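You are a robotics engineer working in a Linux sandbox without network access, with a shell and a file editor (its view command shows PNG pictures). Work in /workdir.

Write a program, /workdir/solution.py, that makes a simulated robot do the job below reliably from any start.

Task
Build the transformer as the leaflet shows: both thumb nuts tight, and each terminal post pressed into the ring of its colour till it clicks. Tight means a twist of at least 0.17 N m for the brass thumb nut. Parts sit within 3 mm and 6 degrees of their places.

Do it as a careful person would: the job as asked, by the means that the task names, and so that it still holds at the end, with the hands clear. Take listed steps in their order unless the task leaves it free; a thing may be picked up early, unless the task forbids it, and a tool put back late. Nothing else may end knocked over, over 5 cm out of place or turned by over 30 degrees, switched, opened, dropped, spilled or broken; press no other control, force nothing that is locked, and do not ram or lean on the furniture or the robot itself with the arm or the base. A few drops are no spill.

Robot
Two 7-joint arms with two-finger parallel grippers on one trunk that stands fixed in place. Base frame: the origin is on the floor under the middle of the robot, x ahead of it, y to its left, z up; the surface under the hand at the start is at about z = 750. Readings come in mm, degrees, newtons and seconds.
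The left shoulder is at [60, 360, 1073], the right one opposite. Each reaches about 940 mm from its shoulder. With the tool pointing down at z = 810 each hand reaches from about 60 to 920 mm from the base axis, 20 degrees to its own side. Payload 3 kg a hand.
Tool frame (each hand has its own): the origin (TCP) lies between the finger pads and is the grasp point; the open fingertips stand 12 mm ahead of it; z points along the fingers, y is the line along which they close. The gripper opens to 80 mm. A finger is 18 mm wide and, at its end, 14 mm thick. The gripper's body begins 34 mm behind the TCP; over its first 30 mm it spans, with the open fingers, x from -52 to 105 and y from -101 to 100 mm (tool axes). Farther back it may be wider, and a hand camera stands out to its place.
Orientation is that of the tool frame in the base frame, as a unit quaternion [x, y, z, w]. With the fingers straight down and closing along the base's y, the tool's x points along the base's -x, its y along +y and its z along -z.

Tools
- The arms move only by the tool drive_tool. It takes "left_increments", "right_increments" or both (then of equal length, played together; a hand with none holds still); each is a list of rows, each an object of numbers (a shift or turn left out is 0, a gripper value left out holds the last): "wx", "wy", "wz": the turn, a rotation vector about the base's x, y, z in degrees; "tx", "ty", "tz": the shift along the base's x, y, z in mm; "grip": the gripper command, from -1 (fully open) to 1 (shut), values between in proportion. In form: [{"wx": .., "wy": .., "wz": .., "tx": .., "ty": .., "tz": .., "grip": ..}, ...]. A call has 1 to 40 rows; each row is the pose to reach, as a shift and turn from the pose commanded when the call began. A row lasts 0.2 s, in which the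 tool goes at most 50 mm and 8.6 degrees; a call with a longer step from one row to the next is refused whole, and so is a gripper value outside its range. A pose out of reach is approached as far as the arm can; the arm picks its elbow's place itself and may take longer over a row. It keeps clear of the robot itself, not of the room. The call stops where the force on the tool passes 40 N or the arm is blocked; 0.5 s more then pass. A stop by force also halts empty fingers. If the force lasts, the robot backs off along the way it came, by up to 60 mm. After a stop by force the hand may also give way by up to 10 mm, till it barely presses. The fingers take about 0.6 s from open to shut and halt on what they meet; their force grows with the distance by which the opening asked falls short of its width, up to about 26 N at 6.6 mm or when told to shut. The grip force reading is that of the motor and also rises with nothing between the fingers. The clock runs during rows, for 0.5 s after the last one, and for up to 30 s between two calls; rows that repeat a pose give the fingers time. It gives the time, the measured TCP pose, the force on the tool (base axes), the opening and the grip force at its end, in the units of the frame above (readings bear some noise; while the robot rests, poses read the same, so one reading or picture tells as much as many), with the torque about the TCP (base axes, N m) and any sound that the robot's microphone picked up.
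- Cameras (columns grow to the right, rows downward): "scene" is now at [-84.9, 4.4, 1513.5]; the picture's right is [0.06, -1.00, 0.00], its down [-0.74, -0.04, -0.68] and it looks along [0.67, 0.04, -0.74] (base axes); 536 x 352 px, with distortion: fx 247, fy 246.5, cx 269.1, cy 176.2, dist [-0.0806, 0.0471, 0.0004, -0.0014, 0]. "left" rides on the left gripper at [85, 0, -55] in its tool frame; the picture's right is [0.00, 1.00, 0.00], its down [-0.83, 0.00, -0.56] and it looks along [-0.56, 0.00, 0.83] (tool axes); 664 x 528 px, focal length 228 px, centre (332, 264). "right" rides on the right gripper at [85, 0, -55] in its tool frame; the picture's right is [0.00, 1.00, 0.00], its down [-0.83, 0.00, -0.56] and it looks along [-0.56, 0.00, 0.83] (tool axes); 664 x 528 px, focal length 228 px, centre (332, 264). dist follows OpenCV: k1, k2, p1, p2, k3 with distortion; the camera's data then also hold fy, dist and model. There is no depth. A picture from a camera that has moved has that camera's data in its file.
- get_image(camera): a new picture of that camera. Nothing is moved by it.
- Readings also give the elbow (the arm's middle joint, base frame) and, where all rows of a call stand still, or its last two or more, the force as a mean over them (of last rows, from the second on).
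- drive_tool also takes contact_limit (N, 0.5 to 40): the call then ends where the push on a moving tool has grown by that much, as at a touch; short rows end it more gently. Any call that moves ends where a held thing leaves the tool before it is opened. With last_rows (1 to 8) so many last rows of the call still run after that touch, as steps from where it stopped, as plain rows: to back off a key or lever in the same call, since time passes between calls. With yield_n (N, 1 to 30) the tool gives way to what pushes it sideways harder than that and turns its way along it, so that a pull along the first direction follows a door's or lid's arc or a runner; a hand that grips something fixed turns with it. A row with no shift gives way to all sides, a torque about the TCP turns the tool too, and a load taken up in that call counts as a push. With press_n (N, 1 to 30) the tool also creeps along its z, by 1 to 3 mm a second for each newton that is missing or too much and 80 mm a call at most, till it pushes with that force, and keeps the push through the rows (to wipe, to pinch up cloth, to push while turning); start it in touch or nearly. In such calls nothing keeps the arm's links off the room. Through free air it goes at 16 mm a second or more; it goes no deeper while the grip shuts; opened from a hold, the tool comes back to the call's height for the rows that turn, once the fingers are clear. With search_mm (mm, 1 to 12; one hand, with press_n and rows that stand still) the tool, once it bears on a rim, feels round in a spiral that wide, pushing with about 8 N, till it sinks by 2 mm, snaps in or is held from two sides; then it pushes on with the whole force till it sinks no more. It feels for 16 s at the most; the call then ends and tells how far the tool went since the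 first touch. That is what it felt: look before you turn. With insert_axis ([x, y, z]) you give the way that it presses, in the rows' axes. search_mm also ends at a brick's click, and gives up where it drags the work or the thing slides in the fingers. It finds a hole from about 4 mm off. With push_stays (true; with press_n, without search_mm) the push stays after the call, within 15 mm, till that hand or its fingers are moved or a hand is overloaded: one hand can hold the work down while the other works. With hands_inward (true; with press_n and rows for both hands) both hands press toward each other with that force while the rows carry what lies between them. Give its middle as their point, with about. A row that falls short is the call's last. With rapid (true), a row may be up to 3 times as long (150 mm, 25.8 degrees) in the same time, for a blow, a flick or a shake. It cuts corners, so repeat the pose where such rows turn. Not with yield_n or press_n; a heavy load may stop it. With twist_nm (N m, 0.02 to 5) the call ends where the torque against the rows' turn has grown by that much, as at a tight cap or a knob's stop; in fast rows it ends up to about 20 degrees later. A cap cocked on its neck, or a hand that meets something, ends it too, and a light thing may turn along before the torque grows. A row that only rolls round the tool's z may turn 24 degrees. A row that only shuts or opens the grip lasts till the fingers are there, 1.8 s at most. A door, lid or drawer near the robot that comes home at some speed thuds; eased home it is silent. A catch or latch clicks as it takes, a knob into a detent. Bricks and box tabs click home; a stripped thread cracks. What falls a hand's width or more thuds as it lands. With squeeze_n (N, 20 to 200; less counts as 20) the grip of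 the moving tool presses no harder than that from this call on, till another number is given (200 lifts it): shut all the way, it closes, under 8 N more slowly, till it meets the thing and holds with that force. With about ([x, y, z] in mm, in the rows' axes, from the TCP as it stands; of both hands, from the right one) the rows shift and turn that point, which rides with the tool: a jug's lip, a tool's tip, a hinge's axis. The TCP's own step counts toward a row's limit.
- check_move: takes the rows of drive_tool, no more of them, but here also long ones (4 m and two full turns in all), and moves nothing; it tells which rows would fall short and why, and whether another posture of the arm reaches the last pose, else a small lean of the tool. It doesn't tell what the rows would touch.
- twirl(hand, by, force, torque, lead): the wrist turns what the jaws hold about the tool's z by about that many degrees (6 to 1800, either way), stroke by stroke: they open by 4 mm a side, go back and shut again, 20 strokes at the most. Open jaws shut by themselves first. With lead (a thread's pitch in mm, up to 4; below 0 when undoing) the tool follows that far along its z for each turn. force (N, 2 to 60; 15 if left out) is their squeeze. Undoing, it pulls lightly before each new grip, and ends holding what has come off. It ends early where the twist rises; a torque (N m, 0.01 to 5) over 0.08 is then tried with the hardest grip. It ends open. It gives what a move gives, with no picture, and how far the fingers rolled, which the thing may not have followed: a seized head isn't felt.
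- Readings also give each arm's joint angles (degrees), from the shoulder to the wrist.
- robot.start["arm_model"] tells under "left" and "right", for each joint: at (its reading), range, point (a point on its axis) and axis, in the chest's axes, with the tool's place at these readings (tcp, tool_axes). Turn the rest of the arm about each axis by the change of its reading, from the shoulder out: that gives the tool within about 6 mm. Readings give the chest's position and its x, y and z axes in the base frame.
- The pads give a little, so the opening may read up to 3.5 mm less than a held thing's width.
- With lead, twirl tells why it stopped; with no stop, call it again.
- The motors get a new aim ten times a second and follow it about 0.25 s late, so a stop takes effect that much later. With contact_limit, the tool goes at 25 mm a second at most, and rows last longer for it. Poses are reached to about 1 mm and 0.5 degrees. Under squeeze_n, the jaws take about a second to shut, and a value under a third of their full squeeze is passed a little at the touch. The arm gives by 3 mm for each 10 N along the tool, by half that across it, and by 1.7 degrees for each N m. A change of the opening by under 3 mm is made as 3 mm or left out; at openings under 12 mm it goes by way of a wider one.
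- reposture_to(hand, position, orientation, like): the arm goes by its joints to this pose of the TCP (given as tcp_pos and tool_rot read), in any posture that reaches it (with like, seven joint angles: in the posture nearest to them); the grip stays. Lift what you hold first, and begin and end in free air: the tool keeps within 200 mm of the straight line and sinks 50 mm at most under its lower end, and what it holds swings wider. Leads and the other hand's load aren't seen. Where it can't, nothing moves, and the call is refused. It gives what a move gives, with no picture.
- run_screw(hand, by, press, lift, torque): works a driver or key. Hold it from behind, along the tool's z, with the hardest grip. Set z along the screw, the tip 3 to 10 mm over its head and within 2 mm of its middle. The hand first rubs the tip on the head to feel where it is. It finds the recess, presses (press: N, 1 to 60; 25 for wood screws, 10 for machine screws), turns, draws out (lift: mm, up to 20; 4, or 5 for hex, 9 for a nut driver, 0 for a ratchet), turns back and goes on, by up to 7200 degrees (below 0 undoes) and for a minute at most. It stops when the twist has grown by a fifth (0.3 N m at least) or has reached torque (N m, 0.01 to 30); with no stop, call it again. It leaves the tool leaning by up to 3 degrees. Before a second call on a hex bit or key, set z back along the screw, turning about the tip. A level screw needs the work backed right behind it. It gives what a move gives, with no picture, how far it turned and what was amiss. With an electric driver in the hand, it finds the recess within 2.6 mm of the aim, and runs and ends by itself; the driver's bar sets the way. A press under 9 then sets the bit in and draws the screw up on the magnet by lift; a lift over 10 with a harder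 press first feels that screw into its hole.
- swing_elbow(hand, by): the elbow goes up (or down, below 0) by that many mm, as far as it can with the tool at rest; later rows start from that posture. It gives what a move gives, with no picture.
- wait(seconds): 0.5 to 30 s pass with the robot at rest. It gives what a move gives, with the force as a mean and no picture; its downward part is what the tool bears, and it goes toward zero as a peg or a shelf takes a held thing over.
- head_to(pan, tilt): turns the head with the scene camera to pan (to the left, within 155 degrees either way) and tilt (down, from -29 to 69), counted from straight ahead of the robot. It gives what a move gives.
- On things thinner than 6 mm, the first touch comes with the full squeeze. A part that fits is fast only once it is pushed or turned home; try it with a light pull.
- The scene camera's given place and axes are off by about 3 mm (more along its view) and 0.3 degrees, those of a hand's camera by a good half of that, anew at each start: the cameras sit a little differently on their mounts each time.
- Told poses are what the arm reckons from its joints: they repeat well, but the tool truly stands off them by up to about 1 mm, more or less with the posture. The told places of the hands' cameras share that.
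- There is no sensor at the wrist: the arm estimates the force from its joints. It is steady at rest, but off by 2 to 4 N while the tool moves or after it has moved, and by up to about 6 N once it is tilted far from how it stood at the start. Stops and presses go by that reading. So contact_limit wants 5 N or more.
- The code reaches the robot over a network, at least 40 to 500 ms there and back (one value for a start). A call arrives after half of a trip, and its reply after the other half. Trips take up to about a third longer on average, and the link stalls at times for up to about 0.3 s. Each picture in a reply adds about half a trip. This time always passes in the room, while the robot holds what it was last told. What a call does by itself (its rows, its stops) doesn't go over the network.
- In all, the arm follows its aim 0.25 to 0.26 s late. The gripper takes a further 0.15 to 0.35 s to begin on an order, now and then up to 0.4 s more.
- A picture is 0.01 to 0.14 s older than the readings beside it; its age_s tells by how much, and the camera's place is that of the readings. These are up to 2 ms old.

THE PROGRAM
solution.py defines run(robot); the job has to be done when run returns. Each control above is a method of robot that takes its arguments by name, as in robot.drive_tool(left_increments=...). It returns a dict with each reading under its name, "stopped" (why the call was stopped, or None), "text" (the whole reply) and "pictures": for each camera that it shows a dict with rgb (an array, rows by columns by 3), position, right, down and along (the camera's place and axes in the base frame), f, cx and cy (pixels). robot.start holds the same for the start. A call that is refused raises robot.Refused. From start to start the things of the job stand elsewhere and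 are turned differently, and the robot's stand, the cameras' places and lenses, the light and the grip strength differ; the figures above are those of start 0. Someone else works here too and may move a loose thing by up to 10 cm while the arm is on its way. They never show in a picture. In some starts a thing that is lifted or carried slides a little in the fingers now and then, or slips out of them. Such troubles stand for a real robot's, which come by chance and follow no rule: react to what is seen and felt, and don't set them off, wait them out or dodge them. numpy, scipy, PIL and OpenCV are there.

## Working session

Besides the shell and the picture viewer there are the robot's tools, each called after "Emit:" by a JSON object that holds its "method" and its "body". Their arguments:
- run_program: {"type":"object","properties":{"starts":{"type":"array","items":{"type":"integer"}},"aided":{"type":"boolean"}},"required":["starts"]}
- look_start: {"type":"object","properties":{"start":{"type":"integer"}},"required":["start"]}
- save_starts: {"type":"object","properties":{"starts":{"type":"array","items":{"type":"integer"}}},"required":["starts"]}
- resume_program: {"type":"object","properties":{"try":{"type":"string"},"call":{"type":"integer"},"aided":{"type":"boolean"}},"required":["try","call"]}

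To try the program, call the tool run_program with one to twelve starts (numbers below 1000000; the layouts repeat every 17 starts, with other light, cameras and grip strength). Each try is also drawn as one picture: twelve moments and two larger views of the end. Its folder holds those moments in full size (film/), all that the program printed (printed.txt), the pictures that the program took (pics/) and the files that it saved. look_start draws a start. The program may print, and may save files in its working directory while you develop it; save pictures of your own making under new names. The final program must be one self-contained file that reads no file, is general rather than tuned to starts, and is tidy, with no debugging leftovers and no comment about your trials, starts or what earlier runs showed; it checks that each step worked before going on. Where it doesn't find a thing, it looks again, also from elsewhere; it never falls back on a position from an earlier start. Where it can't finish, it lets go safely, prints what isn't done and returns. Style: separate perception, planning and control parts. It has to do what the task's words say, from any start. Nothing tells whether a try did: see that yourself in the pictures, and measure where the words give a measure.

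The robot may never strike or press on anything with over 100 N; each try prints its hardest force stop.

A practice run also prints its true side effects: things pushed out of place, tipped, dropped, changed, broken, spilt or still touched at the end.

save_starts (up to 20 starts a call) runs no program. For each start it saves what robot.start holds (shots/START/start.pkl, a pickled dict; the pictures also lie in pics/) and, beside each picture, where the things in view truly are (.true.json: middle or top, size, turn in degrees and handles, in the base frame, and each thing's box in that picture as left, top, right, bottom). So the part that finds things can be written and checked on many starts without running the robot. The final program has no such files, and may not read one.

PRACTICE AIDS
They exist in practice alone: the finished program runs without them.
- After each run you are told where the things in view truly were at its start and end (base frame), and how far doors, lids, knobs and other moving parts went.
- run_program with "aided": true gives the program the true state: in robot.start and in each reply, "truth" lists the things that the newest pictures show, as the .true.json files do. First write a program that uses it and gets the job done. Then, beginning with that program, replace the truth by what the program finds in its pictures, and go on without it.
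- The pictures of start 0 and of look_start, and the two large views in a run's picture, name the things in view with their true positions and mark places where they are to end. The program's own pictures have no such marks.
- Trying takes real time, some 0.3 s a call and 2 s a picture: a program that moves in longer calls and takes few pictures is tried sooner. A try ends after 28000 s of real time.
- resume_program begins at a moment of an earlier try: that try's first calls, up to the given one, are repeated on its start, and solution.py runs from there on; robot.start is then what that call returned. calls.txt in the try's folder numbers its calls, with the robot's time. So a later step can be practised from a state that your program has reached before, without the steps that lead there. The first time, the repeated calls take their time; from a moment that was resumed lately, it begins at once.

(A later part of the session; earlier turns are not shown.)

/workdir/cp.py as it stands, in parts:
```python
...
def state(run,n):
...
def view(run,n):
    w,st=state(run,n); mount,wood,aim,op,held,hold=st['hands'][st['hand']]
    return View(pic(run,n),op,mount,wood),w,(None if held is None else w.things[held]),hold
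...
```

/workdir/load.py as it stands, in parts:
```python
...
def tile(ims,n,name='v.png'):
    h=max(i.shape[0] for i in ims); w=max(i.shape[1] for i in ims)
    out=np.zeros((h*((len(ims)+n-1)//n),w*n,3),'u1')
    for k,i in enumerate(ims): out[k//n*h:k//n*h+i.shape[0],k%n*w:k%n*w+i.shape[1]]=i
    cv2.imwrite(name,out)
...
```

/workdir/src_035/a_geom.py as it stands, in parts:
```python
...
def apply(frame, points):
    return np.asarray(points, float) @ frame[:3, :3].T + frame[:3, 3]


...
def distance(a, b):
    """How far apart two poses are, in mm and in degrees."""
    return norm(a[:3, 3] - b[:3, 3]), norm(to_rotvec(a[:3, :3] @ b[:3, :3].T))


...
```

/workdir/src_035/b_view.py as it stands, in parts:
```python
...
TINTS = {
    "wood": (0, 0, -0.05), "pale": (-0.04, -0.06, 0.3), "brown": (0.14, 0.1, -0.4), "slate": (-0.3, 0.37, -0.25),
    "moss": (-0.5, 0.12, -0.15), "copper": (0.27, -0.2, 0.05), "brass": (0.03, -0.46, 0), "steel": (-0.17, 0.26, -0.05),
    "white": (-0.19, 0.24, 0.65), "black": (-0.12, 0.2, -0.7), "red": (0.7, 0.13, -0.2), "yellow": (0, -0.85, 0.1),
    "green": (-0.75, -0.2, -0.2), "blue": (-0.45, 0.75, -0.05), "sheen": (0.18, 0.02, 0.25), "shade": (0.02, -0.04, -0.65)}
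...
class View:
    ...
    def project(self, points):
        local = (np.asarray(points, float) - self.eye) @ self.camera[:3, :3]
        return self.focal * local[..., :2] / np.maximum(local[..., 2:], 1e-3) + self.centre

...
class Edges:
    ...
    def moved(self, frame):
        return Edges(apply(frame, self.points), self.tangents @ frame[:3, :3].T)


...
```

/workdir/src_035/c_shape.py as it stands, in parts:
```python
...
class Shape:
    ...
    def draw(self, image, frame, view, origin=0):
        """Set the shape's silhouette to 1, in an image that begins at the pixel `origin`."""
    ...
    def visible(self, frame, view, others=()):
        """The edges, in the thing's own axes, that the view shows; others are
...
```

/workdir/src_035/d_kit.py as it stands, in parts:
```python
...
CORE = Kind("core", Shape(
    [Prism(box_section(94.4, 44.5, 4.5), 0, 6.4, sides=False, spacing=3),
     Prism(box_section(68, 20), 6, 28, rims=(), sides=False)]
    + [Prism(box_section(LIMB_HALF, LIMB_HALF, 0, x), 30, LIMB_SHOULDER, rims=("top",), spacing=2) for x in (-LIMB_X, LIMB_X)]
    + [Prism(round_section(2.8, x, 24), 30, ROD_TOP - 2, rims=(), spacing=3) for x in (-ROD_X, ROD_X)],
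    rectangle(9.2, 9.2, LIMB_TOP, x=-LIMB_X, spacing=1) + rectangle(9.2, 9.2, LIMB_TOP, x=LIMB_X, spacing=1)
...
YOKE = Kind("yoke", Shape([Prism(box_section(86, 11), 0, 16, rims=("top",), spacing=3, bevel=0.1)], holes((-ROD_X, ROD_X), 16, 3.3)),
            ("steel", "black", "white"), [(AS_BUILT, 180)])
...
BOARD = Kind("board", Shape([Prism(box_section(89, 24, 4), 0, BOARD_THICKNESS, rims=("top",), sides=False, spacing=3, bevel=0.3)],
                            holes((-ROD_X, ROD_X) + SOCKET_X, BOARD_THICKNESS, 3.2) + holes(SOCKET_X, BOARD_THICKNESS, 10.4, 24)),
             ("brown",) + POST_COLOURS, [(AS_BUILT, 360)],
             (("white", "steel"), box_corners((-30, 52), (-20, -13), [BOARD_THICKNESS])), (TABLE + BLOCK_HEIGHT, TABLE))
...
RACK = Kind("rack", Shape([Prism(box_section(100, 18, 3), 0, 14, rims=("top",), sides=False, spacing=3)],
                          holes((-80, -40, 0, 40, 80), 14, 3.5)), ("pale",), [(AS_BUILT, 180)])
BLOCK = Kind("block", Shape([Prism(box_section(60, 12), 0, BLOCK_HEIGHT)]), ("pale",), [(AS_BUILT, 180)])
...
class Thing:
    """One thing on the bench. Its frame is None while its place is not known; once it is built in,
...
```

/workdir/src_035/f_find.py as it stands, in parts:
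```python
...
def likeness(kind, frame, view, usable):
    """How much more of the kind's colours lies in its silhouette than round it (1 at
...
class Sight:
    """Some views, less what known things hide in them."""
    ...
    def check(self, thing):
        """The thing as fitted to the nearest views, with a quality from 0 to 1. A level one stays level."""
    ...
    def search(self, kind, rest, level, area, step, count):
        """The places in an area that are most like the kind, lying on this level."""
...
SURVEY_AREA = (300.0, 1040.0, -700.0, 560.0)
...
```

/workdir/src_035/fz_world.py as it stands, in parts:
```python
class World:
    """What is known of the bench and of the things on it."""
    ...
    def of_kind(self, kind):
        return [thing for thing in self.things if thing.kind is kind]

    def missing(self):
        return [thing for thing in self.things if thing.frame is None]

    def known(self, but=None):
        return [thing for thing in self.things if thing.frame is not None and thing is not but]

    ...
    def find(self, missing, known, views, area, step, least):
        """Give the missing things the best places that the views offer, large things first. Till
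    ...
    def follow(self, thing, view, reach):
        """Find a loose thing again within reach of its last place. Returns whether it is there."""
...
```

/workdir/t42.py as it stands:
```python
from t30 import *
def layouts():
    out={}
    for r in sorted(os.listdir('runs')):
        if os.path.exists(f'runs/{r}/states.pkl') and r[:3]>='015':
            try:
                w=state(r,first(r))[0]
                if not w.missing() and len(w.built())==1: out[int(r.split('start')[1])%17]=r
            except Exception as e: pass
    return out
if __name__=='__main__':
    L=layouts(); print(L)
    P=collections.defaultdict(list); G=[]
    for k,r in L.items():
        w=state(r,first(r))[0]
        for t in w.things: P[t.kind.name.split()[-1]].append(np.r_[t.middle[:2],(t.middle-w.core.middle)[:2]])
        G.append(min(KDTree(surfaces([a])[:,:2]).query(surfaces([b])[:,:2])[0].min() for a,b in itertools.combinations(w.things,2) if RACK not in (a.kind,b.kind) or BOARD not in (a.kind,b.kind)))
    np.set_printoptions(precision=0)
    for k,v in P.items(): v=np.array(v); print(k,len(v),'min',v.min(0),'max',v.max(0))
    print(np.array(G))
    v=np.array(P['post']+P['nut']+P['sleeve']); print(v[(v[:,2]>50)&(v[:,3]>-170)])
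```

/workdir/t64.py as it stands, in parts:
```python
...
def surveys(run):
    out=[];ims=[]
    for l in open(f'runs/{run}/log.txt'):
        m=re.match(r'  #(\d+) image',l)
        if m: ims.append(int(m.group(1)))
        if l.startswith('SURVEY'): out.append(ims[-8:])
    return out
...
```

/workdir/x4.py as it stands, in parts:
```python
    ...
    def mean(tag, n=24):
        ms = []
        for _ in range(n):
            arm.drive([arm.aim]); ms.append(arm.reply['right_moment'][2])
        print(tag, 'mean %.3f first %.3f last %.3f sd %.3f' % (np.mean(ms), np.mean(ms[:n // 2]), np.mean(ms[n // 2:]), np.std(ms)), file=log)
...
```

```bash
cd /workdir && cat src/f_find*; cat cp.py; cat t58.py
```

```text
def area_grid(area, step, height):
    """An area is (x from, x to, y from, y to)."""
    return level_grid(np.arange(*area[:2], step), np.arange(*area[2:], step), height)


def area_round(point, reach):
    return point[0] - reach, point[0] + reach, point[1] - reach, point[1] + reach


def cover(view, things):
    """An image that is 1 where the view shows neither the hand nor any of these things."""
    hidden = np.zeros(view.free.shape, np.uint8)
    for thing in things:
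        thing.kind.shape.draw(hidden, thing.frame, view)
    return view.free * (cv2.dilate(hidden, np.ones((5, 5), np.uint8)) == 0)


def likeness(kind, frame, view, usable):
    """How much more of the kind's colours lies in its silhouette than round it (1 at
    best), and the share of the silhouette that could be looked at."""
    pixels = view.project(apply(frame, kind.shape.corners))
    band = int(np.clip(4 * view.focal / norm(frame[:3, 3] - view.eye), 3, 10))
    low = np.floor(np.clip(pixels.min(axis=0), -300, 900)).astype(int) - band - 2
    size = np.ceil(np.clip(pixels.max(axis=0), -300, 900)).astype(int) + band + 2 - low
    inside = np.zeros(size[::-1], np.uint8)
    kind.shape.draw(inside, frame, view, low)
    around = cv2.dilate(inside, np.ones((2 * band + 1,) * 2, np.uint8)) - cv2.dilate(inside, np.ones((3, 3), np.uint8))

    def crop(image):
        return cv2.warpAffine(image, np.c_[np.eye(2), -low], tuple(map(int, size)), flags=cv2.INTER_NEAREST)

    usable = crop(usable)
    colour = crop(view.coloured(kind.colours + (kind.accent[0] if kind.accent else ()))) * usable
    fill, spill = ((colour * part).sum() / max((usable * part).sum(), 1) for part in (inside, around))
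    return float(fill - spill), float((usable * inside).sum() / max(inside.sum(), 1))


def shows_collar(plain, collared, view):
    """Whether a nut that lies flat has its collar up, given its fits with either face up."""
    rings = np.array([apply(plain.base, circle(0, 0, 14, radius).points) for radius in np.arange(5.5, 10.6, 0.5)])
    brightness = view.sample(view.project(rings)).mean(axis=2)
    contrast = np.sort(np.ptp(brightness, axis=0))[-12:].mean() / brightness.mean()
    return collared.quality - plain.quality + contrast / 2 > 0.07


def ring_shares(frame, view):
    """For each socket of a board, how much the ring round it shows of each post's colour."""
    def share(x, colour):
        ring = circle(x, 0, BOARD_THICKNESS, 6) + circle(x, 0, BOARD_THICKNESS, 8)
        return view.sample(view.project(apply(frame, ring.points)), view.coloured(POSTS[colour].colours)).mean()

    return np.array([[share(x, colour) for colour in POST_COLOURS] for x in SOCKET_X])


TILT_DOUBT = 0.06


class Sight:
    """Some views, less what known things hide in them."""

    def __init__(self, views, known=()):
        self.views, self.known = views, list(known)
        self.usable = [cover(view, self.known) for view in views]
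        self.weights = [usable * view.nearness ** 6 for view, usable in zip(views, self.usable)]

    def from_above(self, area, step, colours, heights):
        """How much each spot of an area has these colours at all of these heights."""
        shares = []
        for height in heights:
            grid = area_grid(area, step, height)
            total = sum(view.rectified(np.dstack([weight * view.coloured(colours), weight]), grid)
                        for view, weight in zip(self.views, self.weights))
            shares.append(np.where(total[..., 1] > 0, total[..., 0] / np.maximum(total[..., 1], 1e-20), 0.3))
        return np.min(shares, axis=0).astype(np.float32)

    def showing(self, thing):
        """The two nearest views that show most of a thing's place, with what is usable of them."""
        nearest = sorted(zip(self.views, self.usable), key=lambda pair: norm(pair[0].eye - thing.middle))
        return list(itertools.islice((pair for pair in nearest if likeness(thing.kind, thing.frame, *pair)[1] > 0.45), 2))

    def check(self, thing):
        """The thing as fitted to the nearest views, with a quality from 0 to 1. A level one stays level."""
        kind, chosen = thing.kind, self.showing(thing)
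        if not chosen:
            return Thing(kind, thing.frame, thing.rest)
        others = [(other.kind.shape, other.frame) for other in self.known if norm(other.middle - thing.middle) < 250]
        prior = (4, 4, 6, 10, 10, 6) if thing.tilted else (4, 4, 0.6, 0.01, 0.01, 6)
        frame, support = refine(kind.shape, thing.frame, [view for view, _ in chosen], prior, others, thing.base, (5, 3, 2, 1.5))
        colour = np.mean([likeness(kind, frame, *pair)[0] for pair in chosen])
        seen = Thing(kind, frame, thing.rest)
        lowest = seen.base[2, 3]
        if thing.tilted:
            seen.frame = raised(frame, max(TABLE - lowest, 0))
        else:
            seen = seen.at(raised(seen.base, thing.base[2, 3] - lowest))
        seen.quality = float(np.sqrt(max(colour, 0) * support)) - TILT_DOUBT * thing.tilted * (1 + max(TABLE - lowest, 0) / 4)
        return seen

    def lean(self, thing):
        """The best fit of a thing near a level sighting of it, with one side up on something."""
        kind, eye = thing.kind, min((view.eye for view in self.views), key=lambda eye: norm(eye - thing.middle))
        length, width, _ = np.ptp(apply(thing.rest.pose, kind.shape.corners), axis=0)
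        fits = []
        for (axis, span), lift in itertools.product((("x", width), ("y", length)), (-16, -7, 7, 16)):
            start = thing.at(thing.base @ pose(rotation=turn(axis, np.clip(np.degrees(lift / span), -25, 25))))
            ray = eye - start.middle
            start.frame = shifted(start.frame, ray / ray[2] * (thing.base[2, 3] - start.base[2, 3]))
            fits.append(self.check(start))
        seen = self.check(max(fits, key=lambda fit: fit.quality))
        return seen if seen.middle[2] > TABLE + thing.rest.top / 2 + 2 else thing

    def search(self, kind, rest, level, area, step, count):
        """The places in an area that are most like the kind, lying on this level."""
        grid = area_grid(area, step, level)
        heights = level + rest.top * np.array((0.1, 0.95) if rest.level else (0.5,) if kind.accent else (0.15, 0.85))
        body = self.from_above(area, step, kind.colours, heights)
        accent = kind.accent and self.from_above(area, step, kind.accent[0], heights[-1:])
        yaws = np.arange(0, rest.period, min(12.0, 150 * step / kind.shape.radius))
        scores = []
        for yaw in yaws:
            frame = flat(0, 0, 0, yaw) @ rest.pose
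            kernels = template(kind, frame, step)
            scores.append(cv2.filter2D(body, -1, kernels[0], borderType=cv2.BORDER_REPLICATE))
            if kind.accent:
                scores[-1] += 0.25 * cv2.filter2D(accent, -1, kernels[1])
        best, chosen = np.max(scores, axis=0), np.argmax(scores, axis=0)
        sightings, swings = [], range(0, 360, 30 if kind is NUT and not rest.level else 360)
        while len(sightings) < count and best.max() > 0.3:
            peak = np.unravel_index(best.argmax(), best.shape)
            fits = (self.check(Thing(kind, flat(*grid[peak], yaws[chosen[peak]] + swing) @ rest.pose, rest)) for swing in swings)
            sightings.append(max(fits, key=lambda fit: fit.quality))
            best[norm(grid - grid[peak], axis=2) < 0.7 * kind.shape.radius + 3] = 0
        return sightings


def template(kind, frame, step):
    """Filters that answer to the kind's footprint, and to its accent, seen from above."""
    half, fine = int((kind.shape.radius + 8) / step), 3

    def footprint(corners, grown=0.0):
        image = np.zeros(((2 * half + 1) * fine,) * 2, np.uint8)
        fill_hull(image, (apply(frame, corners)[:, :2] / step + half + 0.5) * fine - 0.5, 1)
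        image = cv2.distanceTransform(1 - image, cv2.DIST_L2, 3) <= grown * fine / step
        return cv2.resize(image.astype(np.float32), (2 * half + 1,) * 2, interpolation=cv2.INTER_AREA)

    body = footprint(kind.shape.prisms[0].corners)
    accent = footprint(kind.accent[1]) if kind.accent else 0 * body
    around = (footprint(kind.shape.prisms[0].corners, 6) - body) * (1 - accent)
    return body / body.sum() - around / around.sum(), accent / max(accent.sum(), 1)


def overlap(one, other):
    """Whether two sightings claim the same spot."""
    def holds(outer, inner):
        local = apply(inverse(outer.frame), inner.middle)
        return np.all(abs(local - outer.kind.shape.middle)[:2] < np.ptp(outer.kind.shape.corners, axis=0)[:2] / 2 + 2)
    return norm((one.middle - other.middle)[:2]) < 12 or any(
        a.rest.level and holds(a, b) for a, b in ((one, other), (other, one)))


SURVEY_AREA = (300.0, 1040.0, -700.0, 560.0)
BENCH_AREA, MAP_STEP, FOREIGN_GAP = (280.0, 1160.0, -900.0, 640.0), 4.0, 72.0
CLUTTER_HEIGHT, LEAFLET_HEIGHT, LEAFLET_LEAN = 36.0, 270.0, 0.62


class BenchMap:
    """Where the bench is bare, and what stands on it besides the kit. A spot is bare if, at each of
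    some low heights, a view shows wood through it. Whatever reaches far back from bare wood is
    taken for a leaflet, which leans away from the robot."""

    def __init__(self, views, things):
        self.grid = area_grid(BENCH_AREA, MAP_STEP, TABLE)
        woods = [cv2.blur(view.wooden, (3, 3)) * view.free * (view.nearness > 0.17) for view in views]
        layers = [np.max([view.rectified(wood, self.grid + height * UP) for view, wood in zip(views, woods)], axis=0) > 0.9
                  for height in (0, 8, 16, 24)]
        ground = self._bare(layers[0], things)
        leaflets = self._leaflets(ground)
        self.bare = ground & (self._bare(np.all(layers, axis=0), things) | ndimage.binary_dilation(leaflets > 0, iterations=12))
        self.room = ndimage.distance_transform_edt(self.bare) * MAP_STEP
        behind_wood = np.maximum.accumulate(self.bare, axis=1)
        self.points = self._points(np.where(leaflets > 0, leaflets, CLUTTER_HEIGHT * (behind_wood & ~self.bare)))

    def foreign(self):
        """Where other things stand close together over a stretch wider than any part."""
        crowded = ndimage.distance_transform_edt(self.room < FOREIGN_GAP / 2) * MAP_STEP > FOREIGN_GAP / 2
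        return ndimage.binary_opening(crowded, np.ones((int(FOREIGN_GAP / MAP_STEP),) * 2))

    def _cells(self, points):
        return (np.asarray(points)[..., :2] - self.grid[0, 0, :2]) / MAP_STEP

    def _at(self, image, points):
        return ndimage.map_coordinates(image, self._cells(points).reshape(-1, 2).T[::-1], order=0)

    def room_at(self, points):
        return self._at(self.room, points)

    def share_among_others(self, thing):
        """How much of a thing lies on or between the things that are no part of the kit."""
        return self._at(self.foreign, surfaces([thing])).mean()

    def _bare(self, wood, things):
        """The largest stretch of wood, with that under the things, less specks."""
        wood = ndimage.binary_opening(wood, np.ones((3, 3)))
        for thing in things:
            under = np.zeros(wood.shape, np.uint8)
            fill_hull(under, self._cells(apply(thing.frame, thing.kind.shape.corners)), 1)
            wood |= ndimage.binary_dilation(under, iterations=4)
        pieces, _ = ndimage.label(wood)
        return ~ndimage.binary_opening(pieces != np.argmax(np.bincount(pieces[wood])), np.ones((4, 4)))

    @staticmethod
    def _leaflets(bare):
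        """The height of the leaflets over each spot."""
        columns = np.arange(bare.shape[1])
        front = np.maximum.accumulate(np.where(bare, columns, -1), axis=1)
        back = np.minimum.accumulate(np.where(bare, columns, columns[-1])[:, ::-1], axis=1)[:, ::-1]
        leaning = ((back - front) * MAP_STEP > 120) & (np.cumsum(bare, axis=1) * MAP_STEP > 300)
        return np.minimum((columns - front) * MAP_STEP / LEAFLET_LEAN, LEAFLET_HEIGHT) * ndimage.binary_opening(leaning, np.ones((8, 8)))

    def _points(self, height):
        """Points on the top and the sides of all that stands so high."""
        lowest = ndimage.minimum_filter(height, 5)
        points = [self.grid[row, column] + (0, 0, z)
                  for row, column in 2 * np.argwhere(height[::2, ::2])
                  for z in np.arange(height[row, column], lowest[row, column] - 1, -14)]
        return np.reshape(points, (-1, 3))


from load import *
import os
def pic(run,n):
    "n: number of the call in log.txt"
    imgs=[(int(m.group(1)),m.group(2)) for m in re.finditer(r'#(\d+) image (\w+)',open(f'/workdir/runs/{run}/log.txt').read())]
    fs=[f for f in sorted(glob.glob(f'/workdir/runs/{run}/pics/*.png'),key=lambda f:int(os.path.basename(f).split('_')[0])) if not os.path.basename(f).startswith('000')]
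    if len(fs)!=len(imgs): fs=fs[len(fs)-len(imgs):]
    f=fs[[i for i,_ in imgs].index(n)]
    p=json.load(open(f[:-4]+'.json')); p['rgb']=cv2.imread(f)[:,:,::-1]
    return p
def state(run,n):
    S,bare=pickle.load(open(f'/workdir/runs/{run}/states.pkl','rb')); st=S[n]; w=World()
    for t,(f,r,s,q) in zip(w.things,st['things']): t.frame,t.rest,t.seat,t.quality=f,None if r is None else t.kind.rests[r],s,q
    w.fixtures=[Thing(BLOCK,f,BLOCK.rests[0]) for f in st['fixtures']]
    if bare is not None:
        m=w.bench=BenchMap.__new__(BenchMap); m.grid=area_grid(BENCH_AREA,MAP_STEP,TABLE); m.bare=bare[0] if isinstance(bare,tuple) else bare
        m.room=ndimage.distance_transform_edt(m.bare)*MAP_STEP; w.first_map=m; L=m._leaflets(m.bare)
        m.points=bare[1] if isinstance(bare,tuple) else m._points(np.where(L>0,L,CLUTTER_HEIGHT*(np.maximum.accumulate(m.bare,axis=1)&~m.bare)))
    return w,st
def view(run,n):
    w,st=state(run,n); mount,wood,aim,op,held,hold=st['hands'][st['hand']]
    return View(pic(run,n),op,mount,wood),w,(None if held is None else w.things[held]),hold
def crop(p,box=(150,60,514,400),z=1.5):
    return cv2.resize(gam(p['rgb'][box[1]:box[3],box[0]:box[2],::-1]),None,fx=z,fy=z,interpolation=cv2.INTER_CUBIC)[::-1,::-1]
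if __name__=='__main__':
    ns=sys.argv[2:]; tile([crop(pic(sys.argv[1],int(n)),z=1.2 if len(ns)>4 else 1.7) for n in ns],3 if len(ns)>4 else 2)
from bench import *
def show(run,n,size=500):
    v,w,held,hold=view(run,n)
    if held: hold=hold_seen(held.kind,hold,v)[0]
    hiding=[(held.kind.shape,v.tool@hold)] if held else []
    thing=w.core if w.board.seat is None else w.board
    others=[(o.kind.shape,o.frame) for o in w.built(but=thing)]+hiding
    w.follow_core(v,hiding)
    f,q=refine(thing.kind.shape,thing.frame,[v],(2,2,1,.01,.01,1),others)
    e=thing.kind.shape.visible(f,v,others).moved(f); found,normals,trust=find_edges(v,e,1.5)
    ok=(trust>0.25)&(abs(np.sum((v.project(e.points)-found)*normals,axis=1))<0.8)
    print(run,n,f[:3,3],q)
    return draw(v,[e[~ok],e[ok]],size=size,pad=6)
if __name__=='__main__':
    tile([show(a.split(':')[0],int(a.split(':')[1]),600) for a in sys.argv[1:]],3)
```

```bash
cd /workdir && cat src/b_view* src/e_fit*; grep -n "YOKE" src/d_kit*
```

```text
# ----------------------------------------------------------------------------
# Perception: pictures, and the fitting of outlines to them
# ----------------------------------------------------------------------------

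TABLE = 750.0
CAMERA_PITCH = np.arctan2(85.0, 125.0)
CAMERA_MOUNT = pose((85, 0, -55), np.array([
    [0, 1, 0],
    [-np.cos(CAMERA_PITCH), 0, -np.sin(CAMERA_PITCH)],
    [-np.sin(CAMERA_PITCH), 0, np.cos(CAMERA_PITCH)]]).T)

# Log red/green, log blue/green and log brightness, each less that of the bench's wood.
TINTS = {
    "wood": (0, 0, -0.05), "pale": (-0.04, -0.06, 0.3), "brown": (0.14, 0.1, -0.4), "slate": (-0.3, 0.37, -0.25),
    "moss": (-0.5, 0.12, -0.15), "copper": (0.27, -0.2, 0.05), "brass": (0.03, -0.46, 0), "steel": (-0.17, 0.26, -0.05),
    "white": (-0.19, 0.24, 0.65), "black": (-0.12, 0.2, -0.7), "red": (0.7, 0.13, -0.2), "yellow": (0, -0.85, 0.1),
    "green": (-0.75, -0.2, -0.2), "blue": (-0.45, 0.75, -0.05), "sheen": (0.18, 0.02, 0.25), "shade": (0.02, -0.04, -0.65)}
TINT_WEIGHTS, GLARE, DARK, WOOD_SPREAD = np.array([1, 1, 0.3], np.float32), 215, -0.9, 0.12


class View:
    """A hand camera's picture, with the tool pose that it was taken from."""

    def __init__(self, picture, opening, mount=CAMERA_MOUNT, wood=None):
        axes = np.array([picture[k] for k in ("right", "down", "along")], float).T
        told = pose(picture["position"], Rotation.from_matrix(axes).as_matrix())
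        self.tool = told @ inverse(CAMERA_MOUNT)
        self.camera = self.tool @ mount
        self.opening = opening
        self.focal = picture["f"]
        self.centre = np.array([picture["cx"], picture["cy"]]) - 0.5
        self.rgb = np.asarray(picture["rgb"], np.float32)
        self.smooth = cv2.GaussianBlur(self.rgb, (0, 0), 0.7)
        self.free = self._free_of_gripper()
        logs = np.log(self.smooth + 4)
        tint = np.dstack([logs[..., 0] - logs[..., 1], logs[..., 2] - logs[..., 1], logs.mean(axis=2)])
        self.wood = self._tint_of_wood(tint, wood)
        self.wooden = (norm(tint[..., :2] - self.wood[:2], axis=2) < WOOD_SPREAD).astype(np.float32)
        self.extremes = {"brass": self.smooth[..., 1] > GLARE, "dark": tint[..., 2] - self.wood[2] < DARK}
        known = np.array(list(TINTS.values()), np.float32) * TINT_WEIGHTS
        self.labels = np.argmax(((tint - self.wood) * TINT_WEIGHTS) @ known.T - np.sum(known ** 2, axis=1) / 2, axis=2)

    @property
    def eye(self):
        return self.camera[:3, 3]

    def project(self, points):
        local = (np.asarray(points, float) - self.eye) @ self.camera[:3, :3]
        return self.focal * local[..., :2] / np.maximum(local[..., 2:], 1e-3) + self.centre

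    def faces(self, points):
        """Which of these points lie ahead of the camera."""
        return (points - self.eye) @ self.camera[:3, 2] > 15

    def on_level(self, pixels, height):
        """Where the rays through these pixels meet a level plane."""
        plane = (np.asarray(pixels, float) - self.centre) / self.focal
        rays = np.concatenate([plane, np.ones_like(plane[..., :1])], -1) @ self.camera[:3, :3].T
        return self.eye + rays * ((height - self.eye[2]) / np.minimum(rays[..., 2:], -1e-3))

    def sample(self, pixels, image=None):
        pixels = np.asarray(pixels, np.float32)
        grid = pixels.reshape(-1, pixels.shape[-2], 2)
        image = self.smooth if image is None else image
        values = cv2.remap(image, grid[..., 0], grid[..., 1], cv2.INTER_LINEAR)
        return values.reshape(pixels.shape[:-1] + image.shape[2:])

    def shows(self, pixels):
        """Which of these pixels lie in the picture and are not hidden by the hand."""
        return self.sample(pixels, self.free) > 0.99

    def rectified(self, image, grid):
        """An image of this view as it lies on a level grid."""
        steps = np.c_[grid[0, 1] - grid[0, 0], grid[1, 0] - grid[0, 0], grid[0, 0] - self.eye]
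        lens = np.array([[self.focal, 0, self.centre[0]], [0, self.focal, self.centre[1]], [0, 0, 1]])
        return cv2.warpPerspective(image, lens @ self.camera[:3, :3].T @ steps, grid.shape[1::-1],
                                   flags=cv2.INTER_LINEAR | cv2.WARP_INVERSE_MAP)

    def nearness(self):
        """An image of 100 mm over the distance of the bench, 0 where the view runs flat."""
        rows, columns = np.indices(self.free.shape)
        ranges = norm(self.on_level(np.dstack([columns, rows]), TABLE) - self.eye, axis=2)
        return np.where(ranges < 3.5 * (self.eye[2] - TABLE), 100 / ranges, 0).astype(np.float32)

    def coloured(self, colours):
        """An image that is 1 where the picture has one of these colours, else 0. Brass may glare."""
        image = np.array([name in colours for name in TINTS], np.float32)[self.labels]
        return functools.reduce(np.maximum, (self.extremes[name] for name in colours if name in self.extremes), image)

    def _tint_of_wood(self, tint, expected):
        if expected is None:
            pixels = self.project(level_grid(np.arange(400.0, 800, 5), np.arange(-400.0, 350, 5), TABLE))
            return np.median(self.sample(pixels, tint)[self.shows(pixels)], axis=0)
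        some = tint[::4, ::4].reshape(-1, 3)
        alike = some[norm((some - expected) * (1, 1, 0.1), axis=1) < 0.07]
        return np.median(alike, axis=0) if len(alike) > 2000 else expected

    def _free_of_gripper(self):
        free = np.zeros(self.rgb.shape[:2], np.float32)
        free[3:-3, 3:-3] = 1
        half = self.opening / 2
        solids = [box_corners((-20, 20), (-105, 105), (-50, -33))]
        for side in (-1, 1):
            pad = box_corners((-9.5, 9.5), (side * (half - 0.5), side * (half + 15)), (-6.5, 12.5))
            root = box_corners((-11, 11), (side * (half + 11), side * (half + 28)), (-36, -24))
            solids += [pad, np.vstack([pad[(pad[:, 2] < 0) & (abs(pad[:, 1]) > half + 1)]
                                       - (0, side * 6, 0), pad[abs(pad[:, 1]) > half + 1], root])]
        for corners in solids:
            fill_hull(free, self.project(apply(self.tool, corners)), 0)
        return free


def fill_hull(image, pixels, value):
    hull = cv2.convexHull(np.round(8 * np.clip(pixels, -4000, 4000)).astype(np.int32))
    cv2.fillConvexPoly(image, hull, value, shift=3)


class Edges:
    """Points on the edges of a thing, with the direction of the edge at each."""

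    def __init__(self, points, tangents):
        self.points = np.asarray(points, float).reshape(-1, 3)
        self.tangents = np.asarray(tangents, float).reshape(-1, 3)

    def __add__(self, other):
        return Edges(np.vstack([self.points, other.points]), np.vstack([self.tangents, other.tangents]))

    def __getitem__(self, chosen):
        return Edges(self.points[chosen], self.tangents[chosen])

    def __len__(self):
        return len(self.points)

    def moved(self, frame):
        return Edges(apply(frame, self.points), self.tangents @ frame[:3, :3].T)


NO_EDGES = Edges([], [])


def line(start, end, count=None):
    start, end = np.array(start, float), np.array(end, float)
    count = count or max(2, int(norm(end - start) / 1.5))
    share = (np.arange(count)[:, None] + 0.5) / count
    return Edges(start + share * (end - start), np.tile((end - start) / norm(end - start), (count, 1)))


def circle(x, y, z, radius, count=24):
    angle = (np.arange(count) + 0.5) * 2 * np.pi / count
    cos, sin, zero = np.cos(angle), np.sin(angle), 0 * angle
    return Edges(np.c_[x + radius * cos, y + radius * sin, zero + z], np.c_[-sin, cos, zero])


def rectangle(half_x, half_y, z, corner=1.5, x=0.0, spacing=1.5):
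    """A level rectangle, less its corners."""
    a, b = half_x - corner, half_y - corner
    na, nb = max(2, int(2 * a / spacing)), max(2, int(2 * b / spacing))
    return (line((x - a, -half_y, z), (x + a, -half_y, z), na) + line((x + half_x, -b, z), (x + half_x, b, z), nb)
            + line((x + a, half_y, z), (x - a, half_y, z), na) + line((x - half_x, b, z), (x - half_x, -b, z), nb))


def image_normals(view, edges):
    pixels = view.project(edges.points)
    along = view.project(edges.points + 0.2 * edges.tangents) - pixels
    along /= np.maximum(norm(along, axis=1, keepdims=True), 1e-9)
    return pixels, np.c_[along[:, 1], -along[:, 0]]


def find_edges(view, edges, reach):
    """For each edge point, the nearest sharp change of colour across the edge: its
    pixel, the direction across, and how much it is to be trusted (0 to 1)."""
    pixels, normals = image_normals(view, edges)
    offsets = np.arange(-reach - 1.5, reach + 1.51, 0.5)
    profile = view.sample(pixels[:, None] + offsets[:, None] * normals[:, None])
    change = norm(profile[:, 2:] - profile[:, :-2], axis=2)
    offsets, inner = offsets[2:-2], change[:, 1:-1]
    peaks = (inner >= change[:, :-2]) & (inner >= change[:, 2:])
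    best = np.argmax(peaks * np.sqrt(inner) * np.exp(-0.5 * (offsets / reach) ** 2), axis=1)
    rows = np.arange(len(best))
    before, at, after = (change[rows, best + k] for k in range(3))
    fine = 0.25 * (before - after) / np.minimum(before - 2 * at + after, -1e-6)
    found = pixels + (offsets[best] + np.clip(fine, -0.25, 0.25))[:, None] * normals
    level = np.maximum(profile.mean(axis=(1, 2)), 30.0)
    return found, normals, peaks[rows, best] * np.clip((at / level - 0.03) / 0.10, 0, 1)


def fit_edges(predict, count, prior, reaches=(4, 3, 2, 1.5, 1.5)):
    """Adjust `count` numbers, starting at 0, till the predicted edges lie on the pictured
    ones. predict(numbers) gives a list of (view, edges), always of the same points;
    prior is how far each number is expected to be off. Returns the numbers and the
    share of the points that found their edge."""
    numbers, support = np.zeros(count), 0.0
    stiffness = np.diag(1.0 / np.broadcast_to(prior, count) ** 2)
    for reach in reaches:
        found = [find_edges(view, edges, reach) for view, edges in predict(numbers)]
        targets, normals, trust = (np.concatenate(part) for part in zip(*found))

        def misses(values):
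            pixels = np.vstack([view.project(edges.points) for view, edges in predict(values)])
            return np.sum((pixels - targets) * normals, axis=1)

        miss = misses(numbers)
        slope = np.stack([(misses(numbers + 0.01 * unit) - miss) / 0.01 for unit in np.eye(count)], 1)
        step = np.zeros(count)
        for scale in (reach, reach / 2, reach / 3, reach / 3):
            weight = trust / (1 + ((miss + slope @ step) / scale) ** 2) ** 2
            step = -np.linalg.solve(slope.T @ (slope * weight[:, None]) + stiffness,
                                    slope.T @ (weight * miss) + stiffness @ numbers)
        numbers = numbers + step
        support = float(np.mean((trust > 0.25) & (abs(miss + slope @ step) < 0.8)))
    return numbers, support


def pad_edges(opening):
    """The outline of both dark finger pads, in tool axes."""
    edges = NO_EDGES
    for side in (-1, 1):
        def at(x, depth, z):
            return x, side * (opening / 2 + depth), z
        edges += (line(at(8.6, 9.29, -4.5), at(8.6, 9.29, 8.5), 14) + line(at(7, 7.92, -5.3), at(-7, 7.92, -5.3), 10)
                  + line(at(-8.75, 2.5, -4.99), at(-8.75, 7, -4.99), 6) + line(at(8.6, 2.5, 10.06), at(8.6, 8, 10.06), 6))
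    return edges


def calibrate_camera(view):
    """Where the camera truly sits on the hand, from where it sees the finger pads."""
    pads = pad_edges(view.opening).moved(view.tool)
    brightness = np.log(view.smooth.mean(axis=2) + 8)
    pixels, normals = image_normals(view, pads)
    shifts = np.array(list(itertools.product(np.arange(-25.0, 26.0), repeat=2)))[:, None]
    seen = []
    for outline, across in zip(np.split(pixels, 2), np.split(normals, 2)):
        outward = 1.5 * across * np.sign(np.sum((outline - outline.mean(0)) * across, axis=1))[:, None]
        contrast = (view.sample(outline + shifts + outward, brightness)
                    - view.sample(outline + shifts - outward, brightness))
        seen.append(outline + shifts[np.clip(contrast, -0.5, 0.5).mean(axis=1).argmax()])

    def remounted(error):
        other = copy.copy(view)
        other.camera = view.tool @ nudged(CAMERA_MOUNT, error)
        return other

    rough = least_squares(lambda shift: (remounted(np.r_[shift, 0, 0, 0]).project(pads.points) - np.vstack(seen)).ravel(),
                          np.zeros(3)).x
    rough = np.r_[rough, 0, 0, 0]
    fine, support = fit_edges(lambda error: [(remounted(rough + error), pads)], 6, (10, 10, 10, 0.02, 0.02, 0.3))
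    return nudged(CAMERA_MOUNT, rough + fine), support


def likely_poses(edges, frame, view, count=4):
    """The level poses within a few mm and degrees of a frame at which these edges meet the most change of colour."""
    shifts = np.arange(-6, 6.1, 0.75)
    offsets = np.array(list(itertools.product(shifts, shifts, [0], np.arange(-2.4, 2.5, 0.6))))
    turned = {yaw: apply(frame @ flat(0, 0, 0, yaw), edges.points) for yaw in set(offsets[:, 3])}
    pixels = view.project(np.array([turned[yaw] for yaw in offsets[:, 3]]) + (offsets[:, :3] @ frame[:3, :3].T)[:, None])
    across = image_normals(view, edges.moved(frame))[1]
    one, other = view.sample(pixels + across), view.sample(pixels - across)
    scores = np.minimum(norm(one - other, axis=2) / np.maximum(one.mean(axis=2), 30), 0.4).mean(axis=1)
    for _ in range(count):
        best = offsets[scores.argmax()]
        scores[norm(offsets - best, axis=1) < 2] = 0
        yield frame @ flat(*best)


def fit_level(edges, frame, view):
    """The level pose near a frame at which these edges fit the view best, and how well (0 to 1)."""
    def fitted(start):
        step, support = fit_edges(lambda step: [(view, edges.moved(nudged(start, step)))], 6,
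                                  (2, 2, 1, 0.01, 0.01, 0.5), (2, 1.5, 1.5, 1.5))
        return nudged(start, step), support

    if len(edges) < 40:
        return frame, 0.0
    fits = map(fitted, [frame, *likely_poses(edges[::2], frame, view)])
    return max(fits, key=lambda fit: fit[1] - np.dot(distance(fit[0], frame), (0.005, 0.02)))


def refine(shape, frame, views, prior, others=(), pivot=None, reaches=(3, 2, 1.5)):
    """The pose near `frame` at which the shape fits the views best, and how well (0 to 1).
    prior: the expected errors along and about the axes of `pivot` (else of the frame)."""
    support = 0.0
    for stage in (reaches, reaches[-1:] * 2):
        seen = [(view, shape.visible(frame, view, others)) for view in views]
        seen = [(view, edges) for view, edges in seen if len(edges) >= 8]
        if not seen:
            return frame, 0.0
        about = frame if pivot is None else pivot
        rest = inverse(about) @ frame
        step, support = fit_edges(
            lambda step: [(view, edges.moved(nudged(about, step) @ rest)) for view, edges in seen], 6, prior, stage)
        frame = nudged(about, step) @ rest
    return frame, support


64:YOKE = Kind("yoke", Shape([Prism(box_section(86, 11), 0, 16, rims=("top",), spacing=3, bevel=0.1)], holes((-ROD_X, ROD_X), 16, 3.3)),
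80:KIT = [CORE, BOARD, YOKE, RACK] + [TAPED_COIL, COPPER_COIL] * 2 + [SPACER] * 4 + [SLEEVE, NUT] * 2 + list(POSTS.values())
```

```bash
cd /workdir && export OMP_NUM_THREADS=1 && ./build.sh && sed -n 60,68p src/d_kit.py; grep -n -B1 "follow yoke 117 False" runs/035_start17{24,41,38}/log.txt | grep image; cat > t72.py <<'EOF'
from bench import *
def show(run,n):
    v,w,held,hold=view(run,n); y=w.of_kind(YOKE)[0]
    s=Sight([v],w.known(y)); seen=s.check(y)
    lk=likeness(YOKE,seen.frame,v,s.usable[0])
    print(run,n,seen.frame[:3,3],round(seen.quality,2),'colour,vis',np.round(lk,2),'support',round(seen.quality**2/max(lk[0],.01),2))
    a=draw(v,[YOKE.shape.visible(seen.frame,v,[]).moved(seen.frame)],size=420,pad=10)
    px=v.project(apply(seen.frame,YOKE.shape.corners)); m=np.zeros(v.free.shape,np.uint8); YOKE.shape.draw(m,seen.frame,v); m=(m>0)&(s.usable[0]>0)
    print('  ',{k:round(float(np.mean(v.labels[m]==i)),2) for i,k in enumerate(TINTS) if np.mean(v.labels[m]==i)>.03})
    return a
tile([show(a.split(':')[0],int(a.split(':')[1])) for a in sys.argv[1:]],2)
EOF
```

```text
    ("slate", "steel", "black"), [(AS_BUILT, 180)])
SPACER = ring_kind("spacer", 10, ("moss",))
COPPER_COIL = ring_kind("copper coil", 24, ("copper", "sheen"))
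TAPED_COIL = ring_kind("taped coil", 20, ("yellow", "brass"))
YOKE = Kind("yoke", Shape([Prism(box_section(86, 11), 0, 16, rims=("top",), spacing=3, bevel=0.1)], holes((-ROD_X, ROD_X), 16, 3.3)),
            ("steel", "black", "white"), [(AS_BUILT, 180)])
SLEEVE = Kind("sleeve", Shape([Prism(round_section(9.85), 0, 14, bevel=0.2)]),
              ("white", "steel"), [(AS_BUILT, 1), (ON_SIDE, 180)])
BOARD = Kind("board", Shape([Prism(box_section(89, 24, 4), 0, BOARD_THICKNESS, rims=("top",), sides=False, spacing=3, bevel=0.3)],
runs/035_start1724/log.txt-293-  #196 image left
runs/035_start1724/log.txt-322-  #217 image left
runs/035_start1741/log.txt-310-  #204 image left
```

```bash
cd /workdir && export OMP_NUM_THREADS=1 && python3 t72.py 038_start1739:248 036_start1739:245 035_start1724:196 035_start1724:217 2>&1 | tail -12;  grep -n -A12 "#217 image" runs/035_start1724/log.txt | cut -c1-140
```

```text
038_start1739 248 [484.16 -16.18 750.  ] 0.52 colour,vis [0.36 1.  ] support 0.77
   {'slate': 0.57, 'steel': 0.17, 'black': 0.23}
036_start1739 245 [484.58 -16.35 750.  ] 0.79 colour,vis [0.69 1.  ] support 0.9
   {'slate': 0.25, 'steel': 0.44, 'black': 0.28}
035_start1724 196 [761.8 -64.1 750. ] 0.55 colour,vis [0.36 1.  ] support 0.84
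   {'slate': 0.34, 'steel': 0.1, 'black': 0.28, 'shade': 0.26}
035_start1724 217 [732.76  80.97 750.  ] 0.46 colour,vis [0.27 0.96] support 0.8
   {'slate': 0.38, 'steel': 0.07, 'black': 0.24, 'shade': 0.3}
322:  #217 image left
323- follow yoke 117 False q0.62 [732.8  79.6 750. ] 99.5 rest0
324- follow yoke 220 False q0.62 [732.8  79.6 750. ] 99.5 rest0
325-TROUBLE the yoke is not where it was
326-CLEAR [732.8  79.6 758. ]
327-  #218 t454 l 1r  [722.4 160.1 825.7] F [-0.7 -0.1  0.7] op 0.0 
328-  #219 t455 l 1r  [722.4 160.1 825.7] F [-0.7 -0.1  0.7] op 0.0 
329-  #220 t457 l 6r  [722.1 160.6 881. ] F [-2.3 -0.6 -1.6] op 0.0 
330-  #222 t463 l 21r  [692.2  80.  961.1] F [-4.8  0.7  0.7] op 80.1 
331-  #223 image left
332- block
333- follow rack 120 False q0.69 [ 646.7 -337.1  750. ] 90.0 rest0
334- review missing [] 
```

View /workdir/v.png

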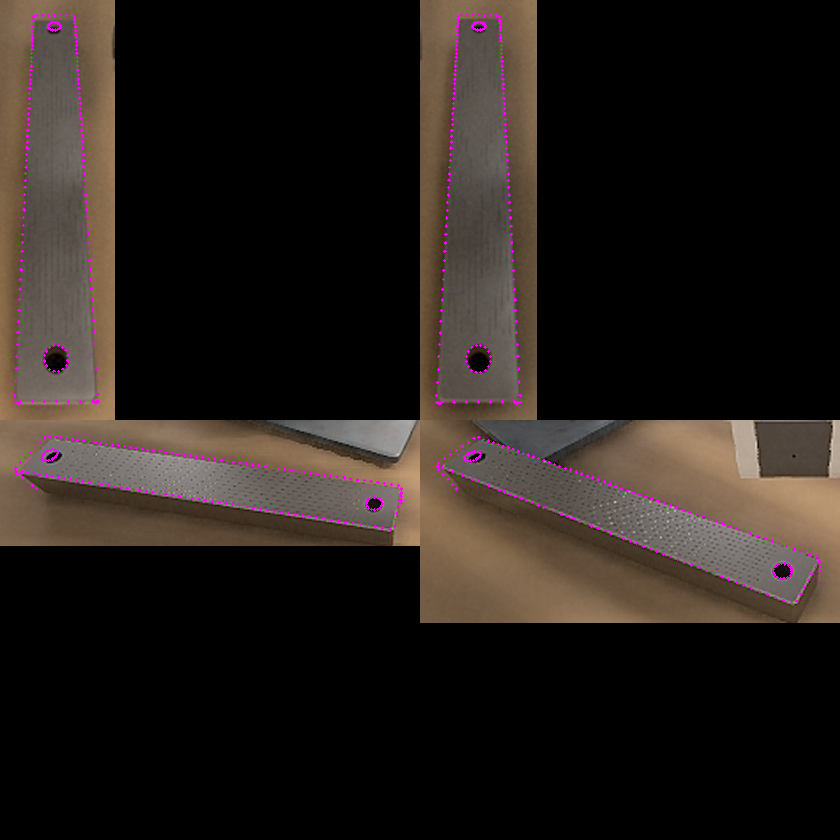

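```bash
cd /workdir && export OMP_NUM_THREADS=1 && cat t64.py | head -30; cat > t73.py <<'EOF'
from t64 import *
print({k.name:round(k.shape.radius) for k in (CORE,BOARD,YOKE,RACK,BLOCK)}, RACK.colours, BLOCK.colours, BOARD.colours)
SETS=[("steel","black","white"),("steel","black","white","slate")]
def one(run):
    L=open(f'runs/{run}/log.txt').read().split('\n'); out=[]
    for i,l in enumerate(L):
        if l.startswith(' follow yoke 117'):
            n=int(re.search(r'#(\d+) image',L[i-1]).group(1)) if 'image' in L[i-1] else None
            if not n: continue
            r=[]
            for cs in SETS:
                YOKE.colours=cs
                v,w,held,hold=view(run,n); y=w.of_kind(YOKE)[0]
                if y.frame is None: break
                ok=w.follow(y,v,117); r.append((y.quality*ok,y.frame))
            if len(r)==2: out.append((run,n,r[0][0],r[1][0],max(distance(r[0][1],r[1][1]))))
    return out
if __name__=='__main__':
    runs=sorted(r for r in os.listdir('runs') if r[:3]>='031' and os.path.exists(f'runs/{r}/states.pkl') and r[:3] not in ('036','037'))
    with mp.Pool(2) as p: R=sum(p.map(one,runs,1),[])
    a=np.array([r[2:] for r in R]); print(len(a),np.percentile(a[:,:2],[0,5,10,25,50],axis=0).T)
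    for r in R:
        if min(r[2:4])<0.62 or r[4]>1: print(r[0],r[1],np.round(r[2:],2))
EOF
time python3 t73.py
```

```text
from t42 import *
import multiprocessing as mp
def surveys(run):
    out=[];ims=[]
    for l in open(f'runs/{run}/log.txt'):
        m=re.match(r'  #(\d+) image',l)
        if m: ims.append(int(m.group(1)))
        if l.startswith('SURVEY'): out.append(ims[-8:])
    return out
def one(a):
    run,ns=a
    S,_=pickle.load(open(f'runs/{run}/states.pkl','rb'))
    views=[view(run,n)[0] for n in ns]; nxt=min(k for k in S if k>ns[-1]); w=state(run,nxt)[0]; w.bench=BenchMap(views,w.known())
    print(run,[(t.kind.name,round(w.bench.share_among_others(t),2)) for t in w.known() if w.bench.share_among_others(t)>0],round(min(w.bench.room_at(surfaces([t])).min() for t in w.known())),flush=True)
    im=cv2.cvtColor((w.bench.bare*100+~w.bench.foreign*100).astype('u1'),cv2.COLOR_GRAY2BGR)
    for p in w.bench.points[w.bench.points[:,2]>790]: c=w.bench._cells(p).astype(int); im[c[1],c[0]]=(0,0,min(255,p[2]-700))
    for t in w.known(): cv2.circle(im,tuple(w.bench._cells(t.middle).astype(int)),2,(255,0,0),-1)
    return im.transpose(1,0,2)[::-1,::-1]
if __name__=='__main__':
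    if sys.argv[1]=='first': L=layouts(); jobs=[(L[k],surveys(L[k])[0]) for k in sorted(L)]
    else: jobs=[(r,ns) for r in sorted(os.listdir('runs')) if r[:3]>='027' and os.path.exists(f'runs/{r}/states.pkl') for ns in surveys(r)[1:3] if len(ns)==8][-20:]
    with mp.Pool(2) as p: tile(p.map(one,jobs),4)
{'core': 157, 'board': 91, 'yoke': 87, 'rack': 101, 'block': 61} ('pale',) ('pale',) ('brown', 'black', 'red', 'yellow', 'green', 'blue')
79 [[0.   0.   0.63 0.81 0.89]
 [0.64 0.76 0.79 0.85 0.9 ]]
031_start1718 214 [0.73 0.82 2.77]
034_start1724 201 [0.61 0.82 0.03]
034_start1724 209 [0.   0.78 3.59]
035_start1724 196 [0.   0.79 1.3 ]
035_start1724 217 [0.   0.73 3.62]
035_start1741 204 [0.   0.79 2.14]
035_start1741 217 [0.58 0.82 0.11]
038_start1739 248 [0.   0.85 0.97]
real	0m30.521s
user	0m56.784s
sys	0m2.450s
```

```bash
cd /workdir && export OMP_NUM_THREADS=1 && cat > t74.py <<'EOF'
from t64 import *
SETS=[("steel","black","white"),("steel","black","white","slate")]
def one(run):
    out=[]
    for k,ns in enumerate(surveys(run)[:4]):
        if len(ns)<8: continue
        views=[view(run,n)[0] for n in ns]; r=[]
        for cs in SETS:
            YOKE.colours=cs
            w=World() if k==0 else state(run,ns[-1])[0]; y=w.of_kind(YOKE)[0]
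            if y.seat is not None: break
            y.frame=None
            ms=w.missing() if k else [t for t in w.things if t.kind.shape.radius>60]
            w.find(ms,w.known(),views,SURVEY_AREA,2.0,0.45)
            q=y.quality; f=y.frame
            r.append((q if f is not None else 0,f))
            # the best false one
            if f is not None:
                z=Thing(YOKE); w.find([z],w.known(),views,SURVEY_AREA,2.0,0.0); r[-1]+=(z.quality,)
            else: r[-1]+=(0,)
        if len(r)==2: out.append((run,k,r[0][0],r[1][0],r[0][2],r[1][2],max(distance(r[0][1],r[1][1])) if r[0][0] and r[1][0] else -1))
    return out
if __name__=='__main__':
    runs=sorted(r for r in os.listdir('runs') if r[:3] in ('031','034','035') and os.path.exists(f'runs/{r}/states.pkl'))
    with mp.Pool(2) as p: R=sum(p.map(one,runs,1),[])
    a=np.array([r[2:] for r in R]); print(len(a),'\n',np.percentile(a[:,:4],[0,10,50,90,100],axis=0).T)
    for r in R:
        if min(r[2:4])<0.6 or not 0<=r[6]<3: print(r[0],r[1],np.round(r[2:],2))
EOF
time python3 t74.py
```

```text
27 
 [[0.5  0.74 0.82 0.87 0.9 ]
 [0.6  0.76 0.82 0.87 0.9 ]
 [0.   0.48 0.51 0.57 0.63]
 [0.   0.45 0.51 0.54 0.61]]
035_start1739 0 [  0.52   0.76   0.54   0.52 562.47]
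035_start1739 1 [0.5 0.6 0.  0.  0. ]
real	1m10.492s
user	2m11.580s
sys	0m2.652s
```

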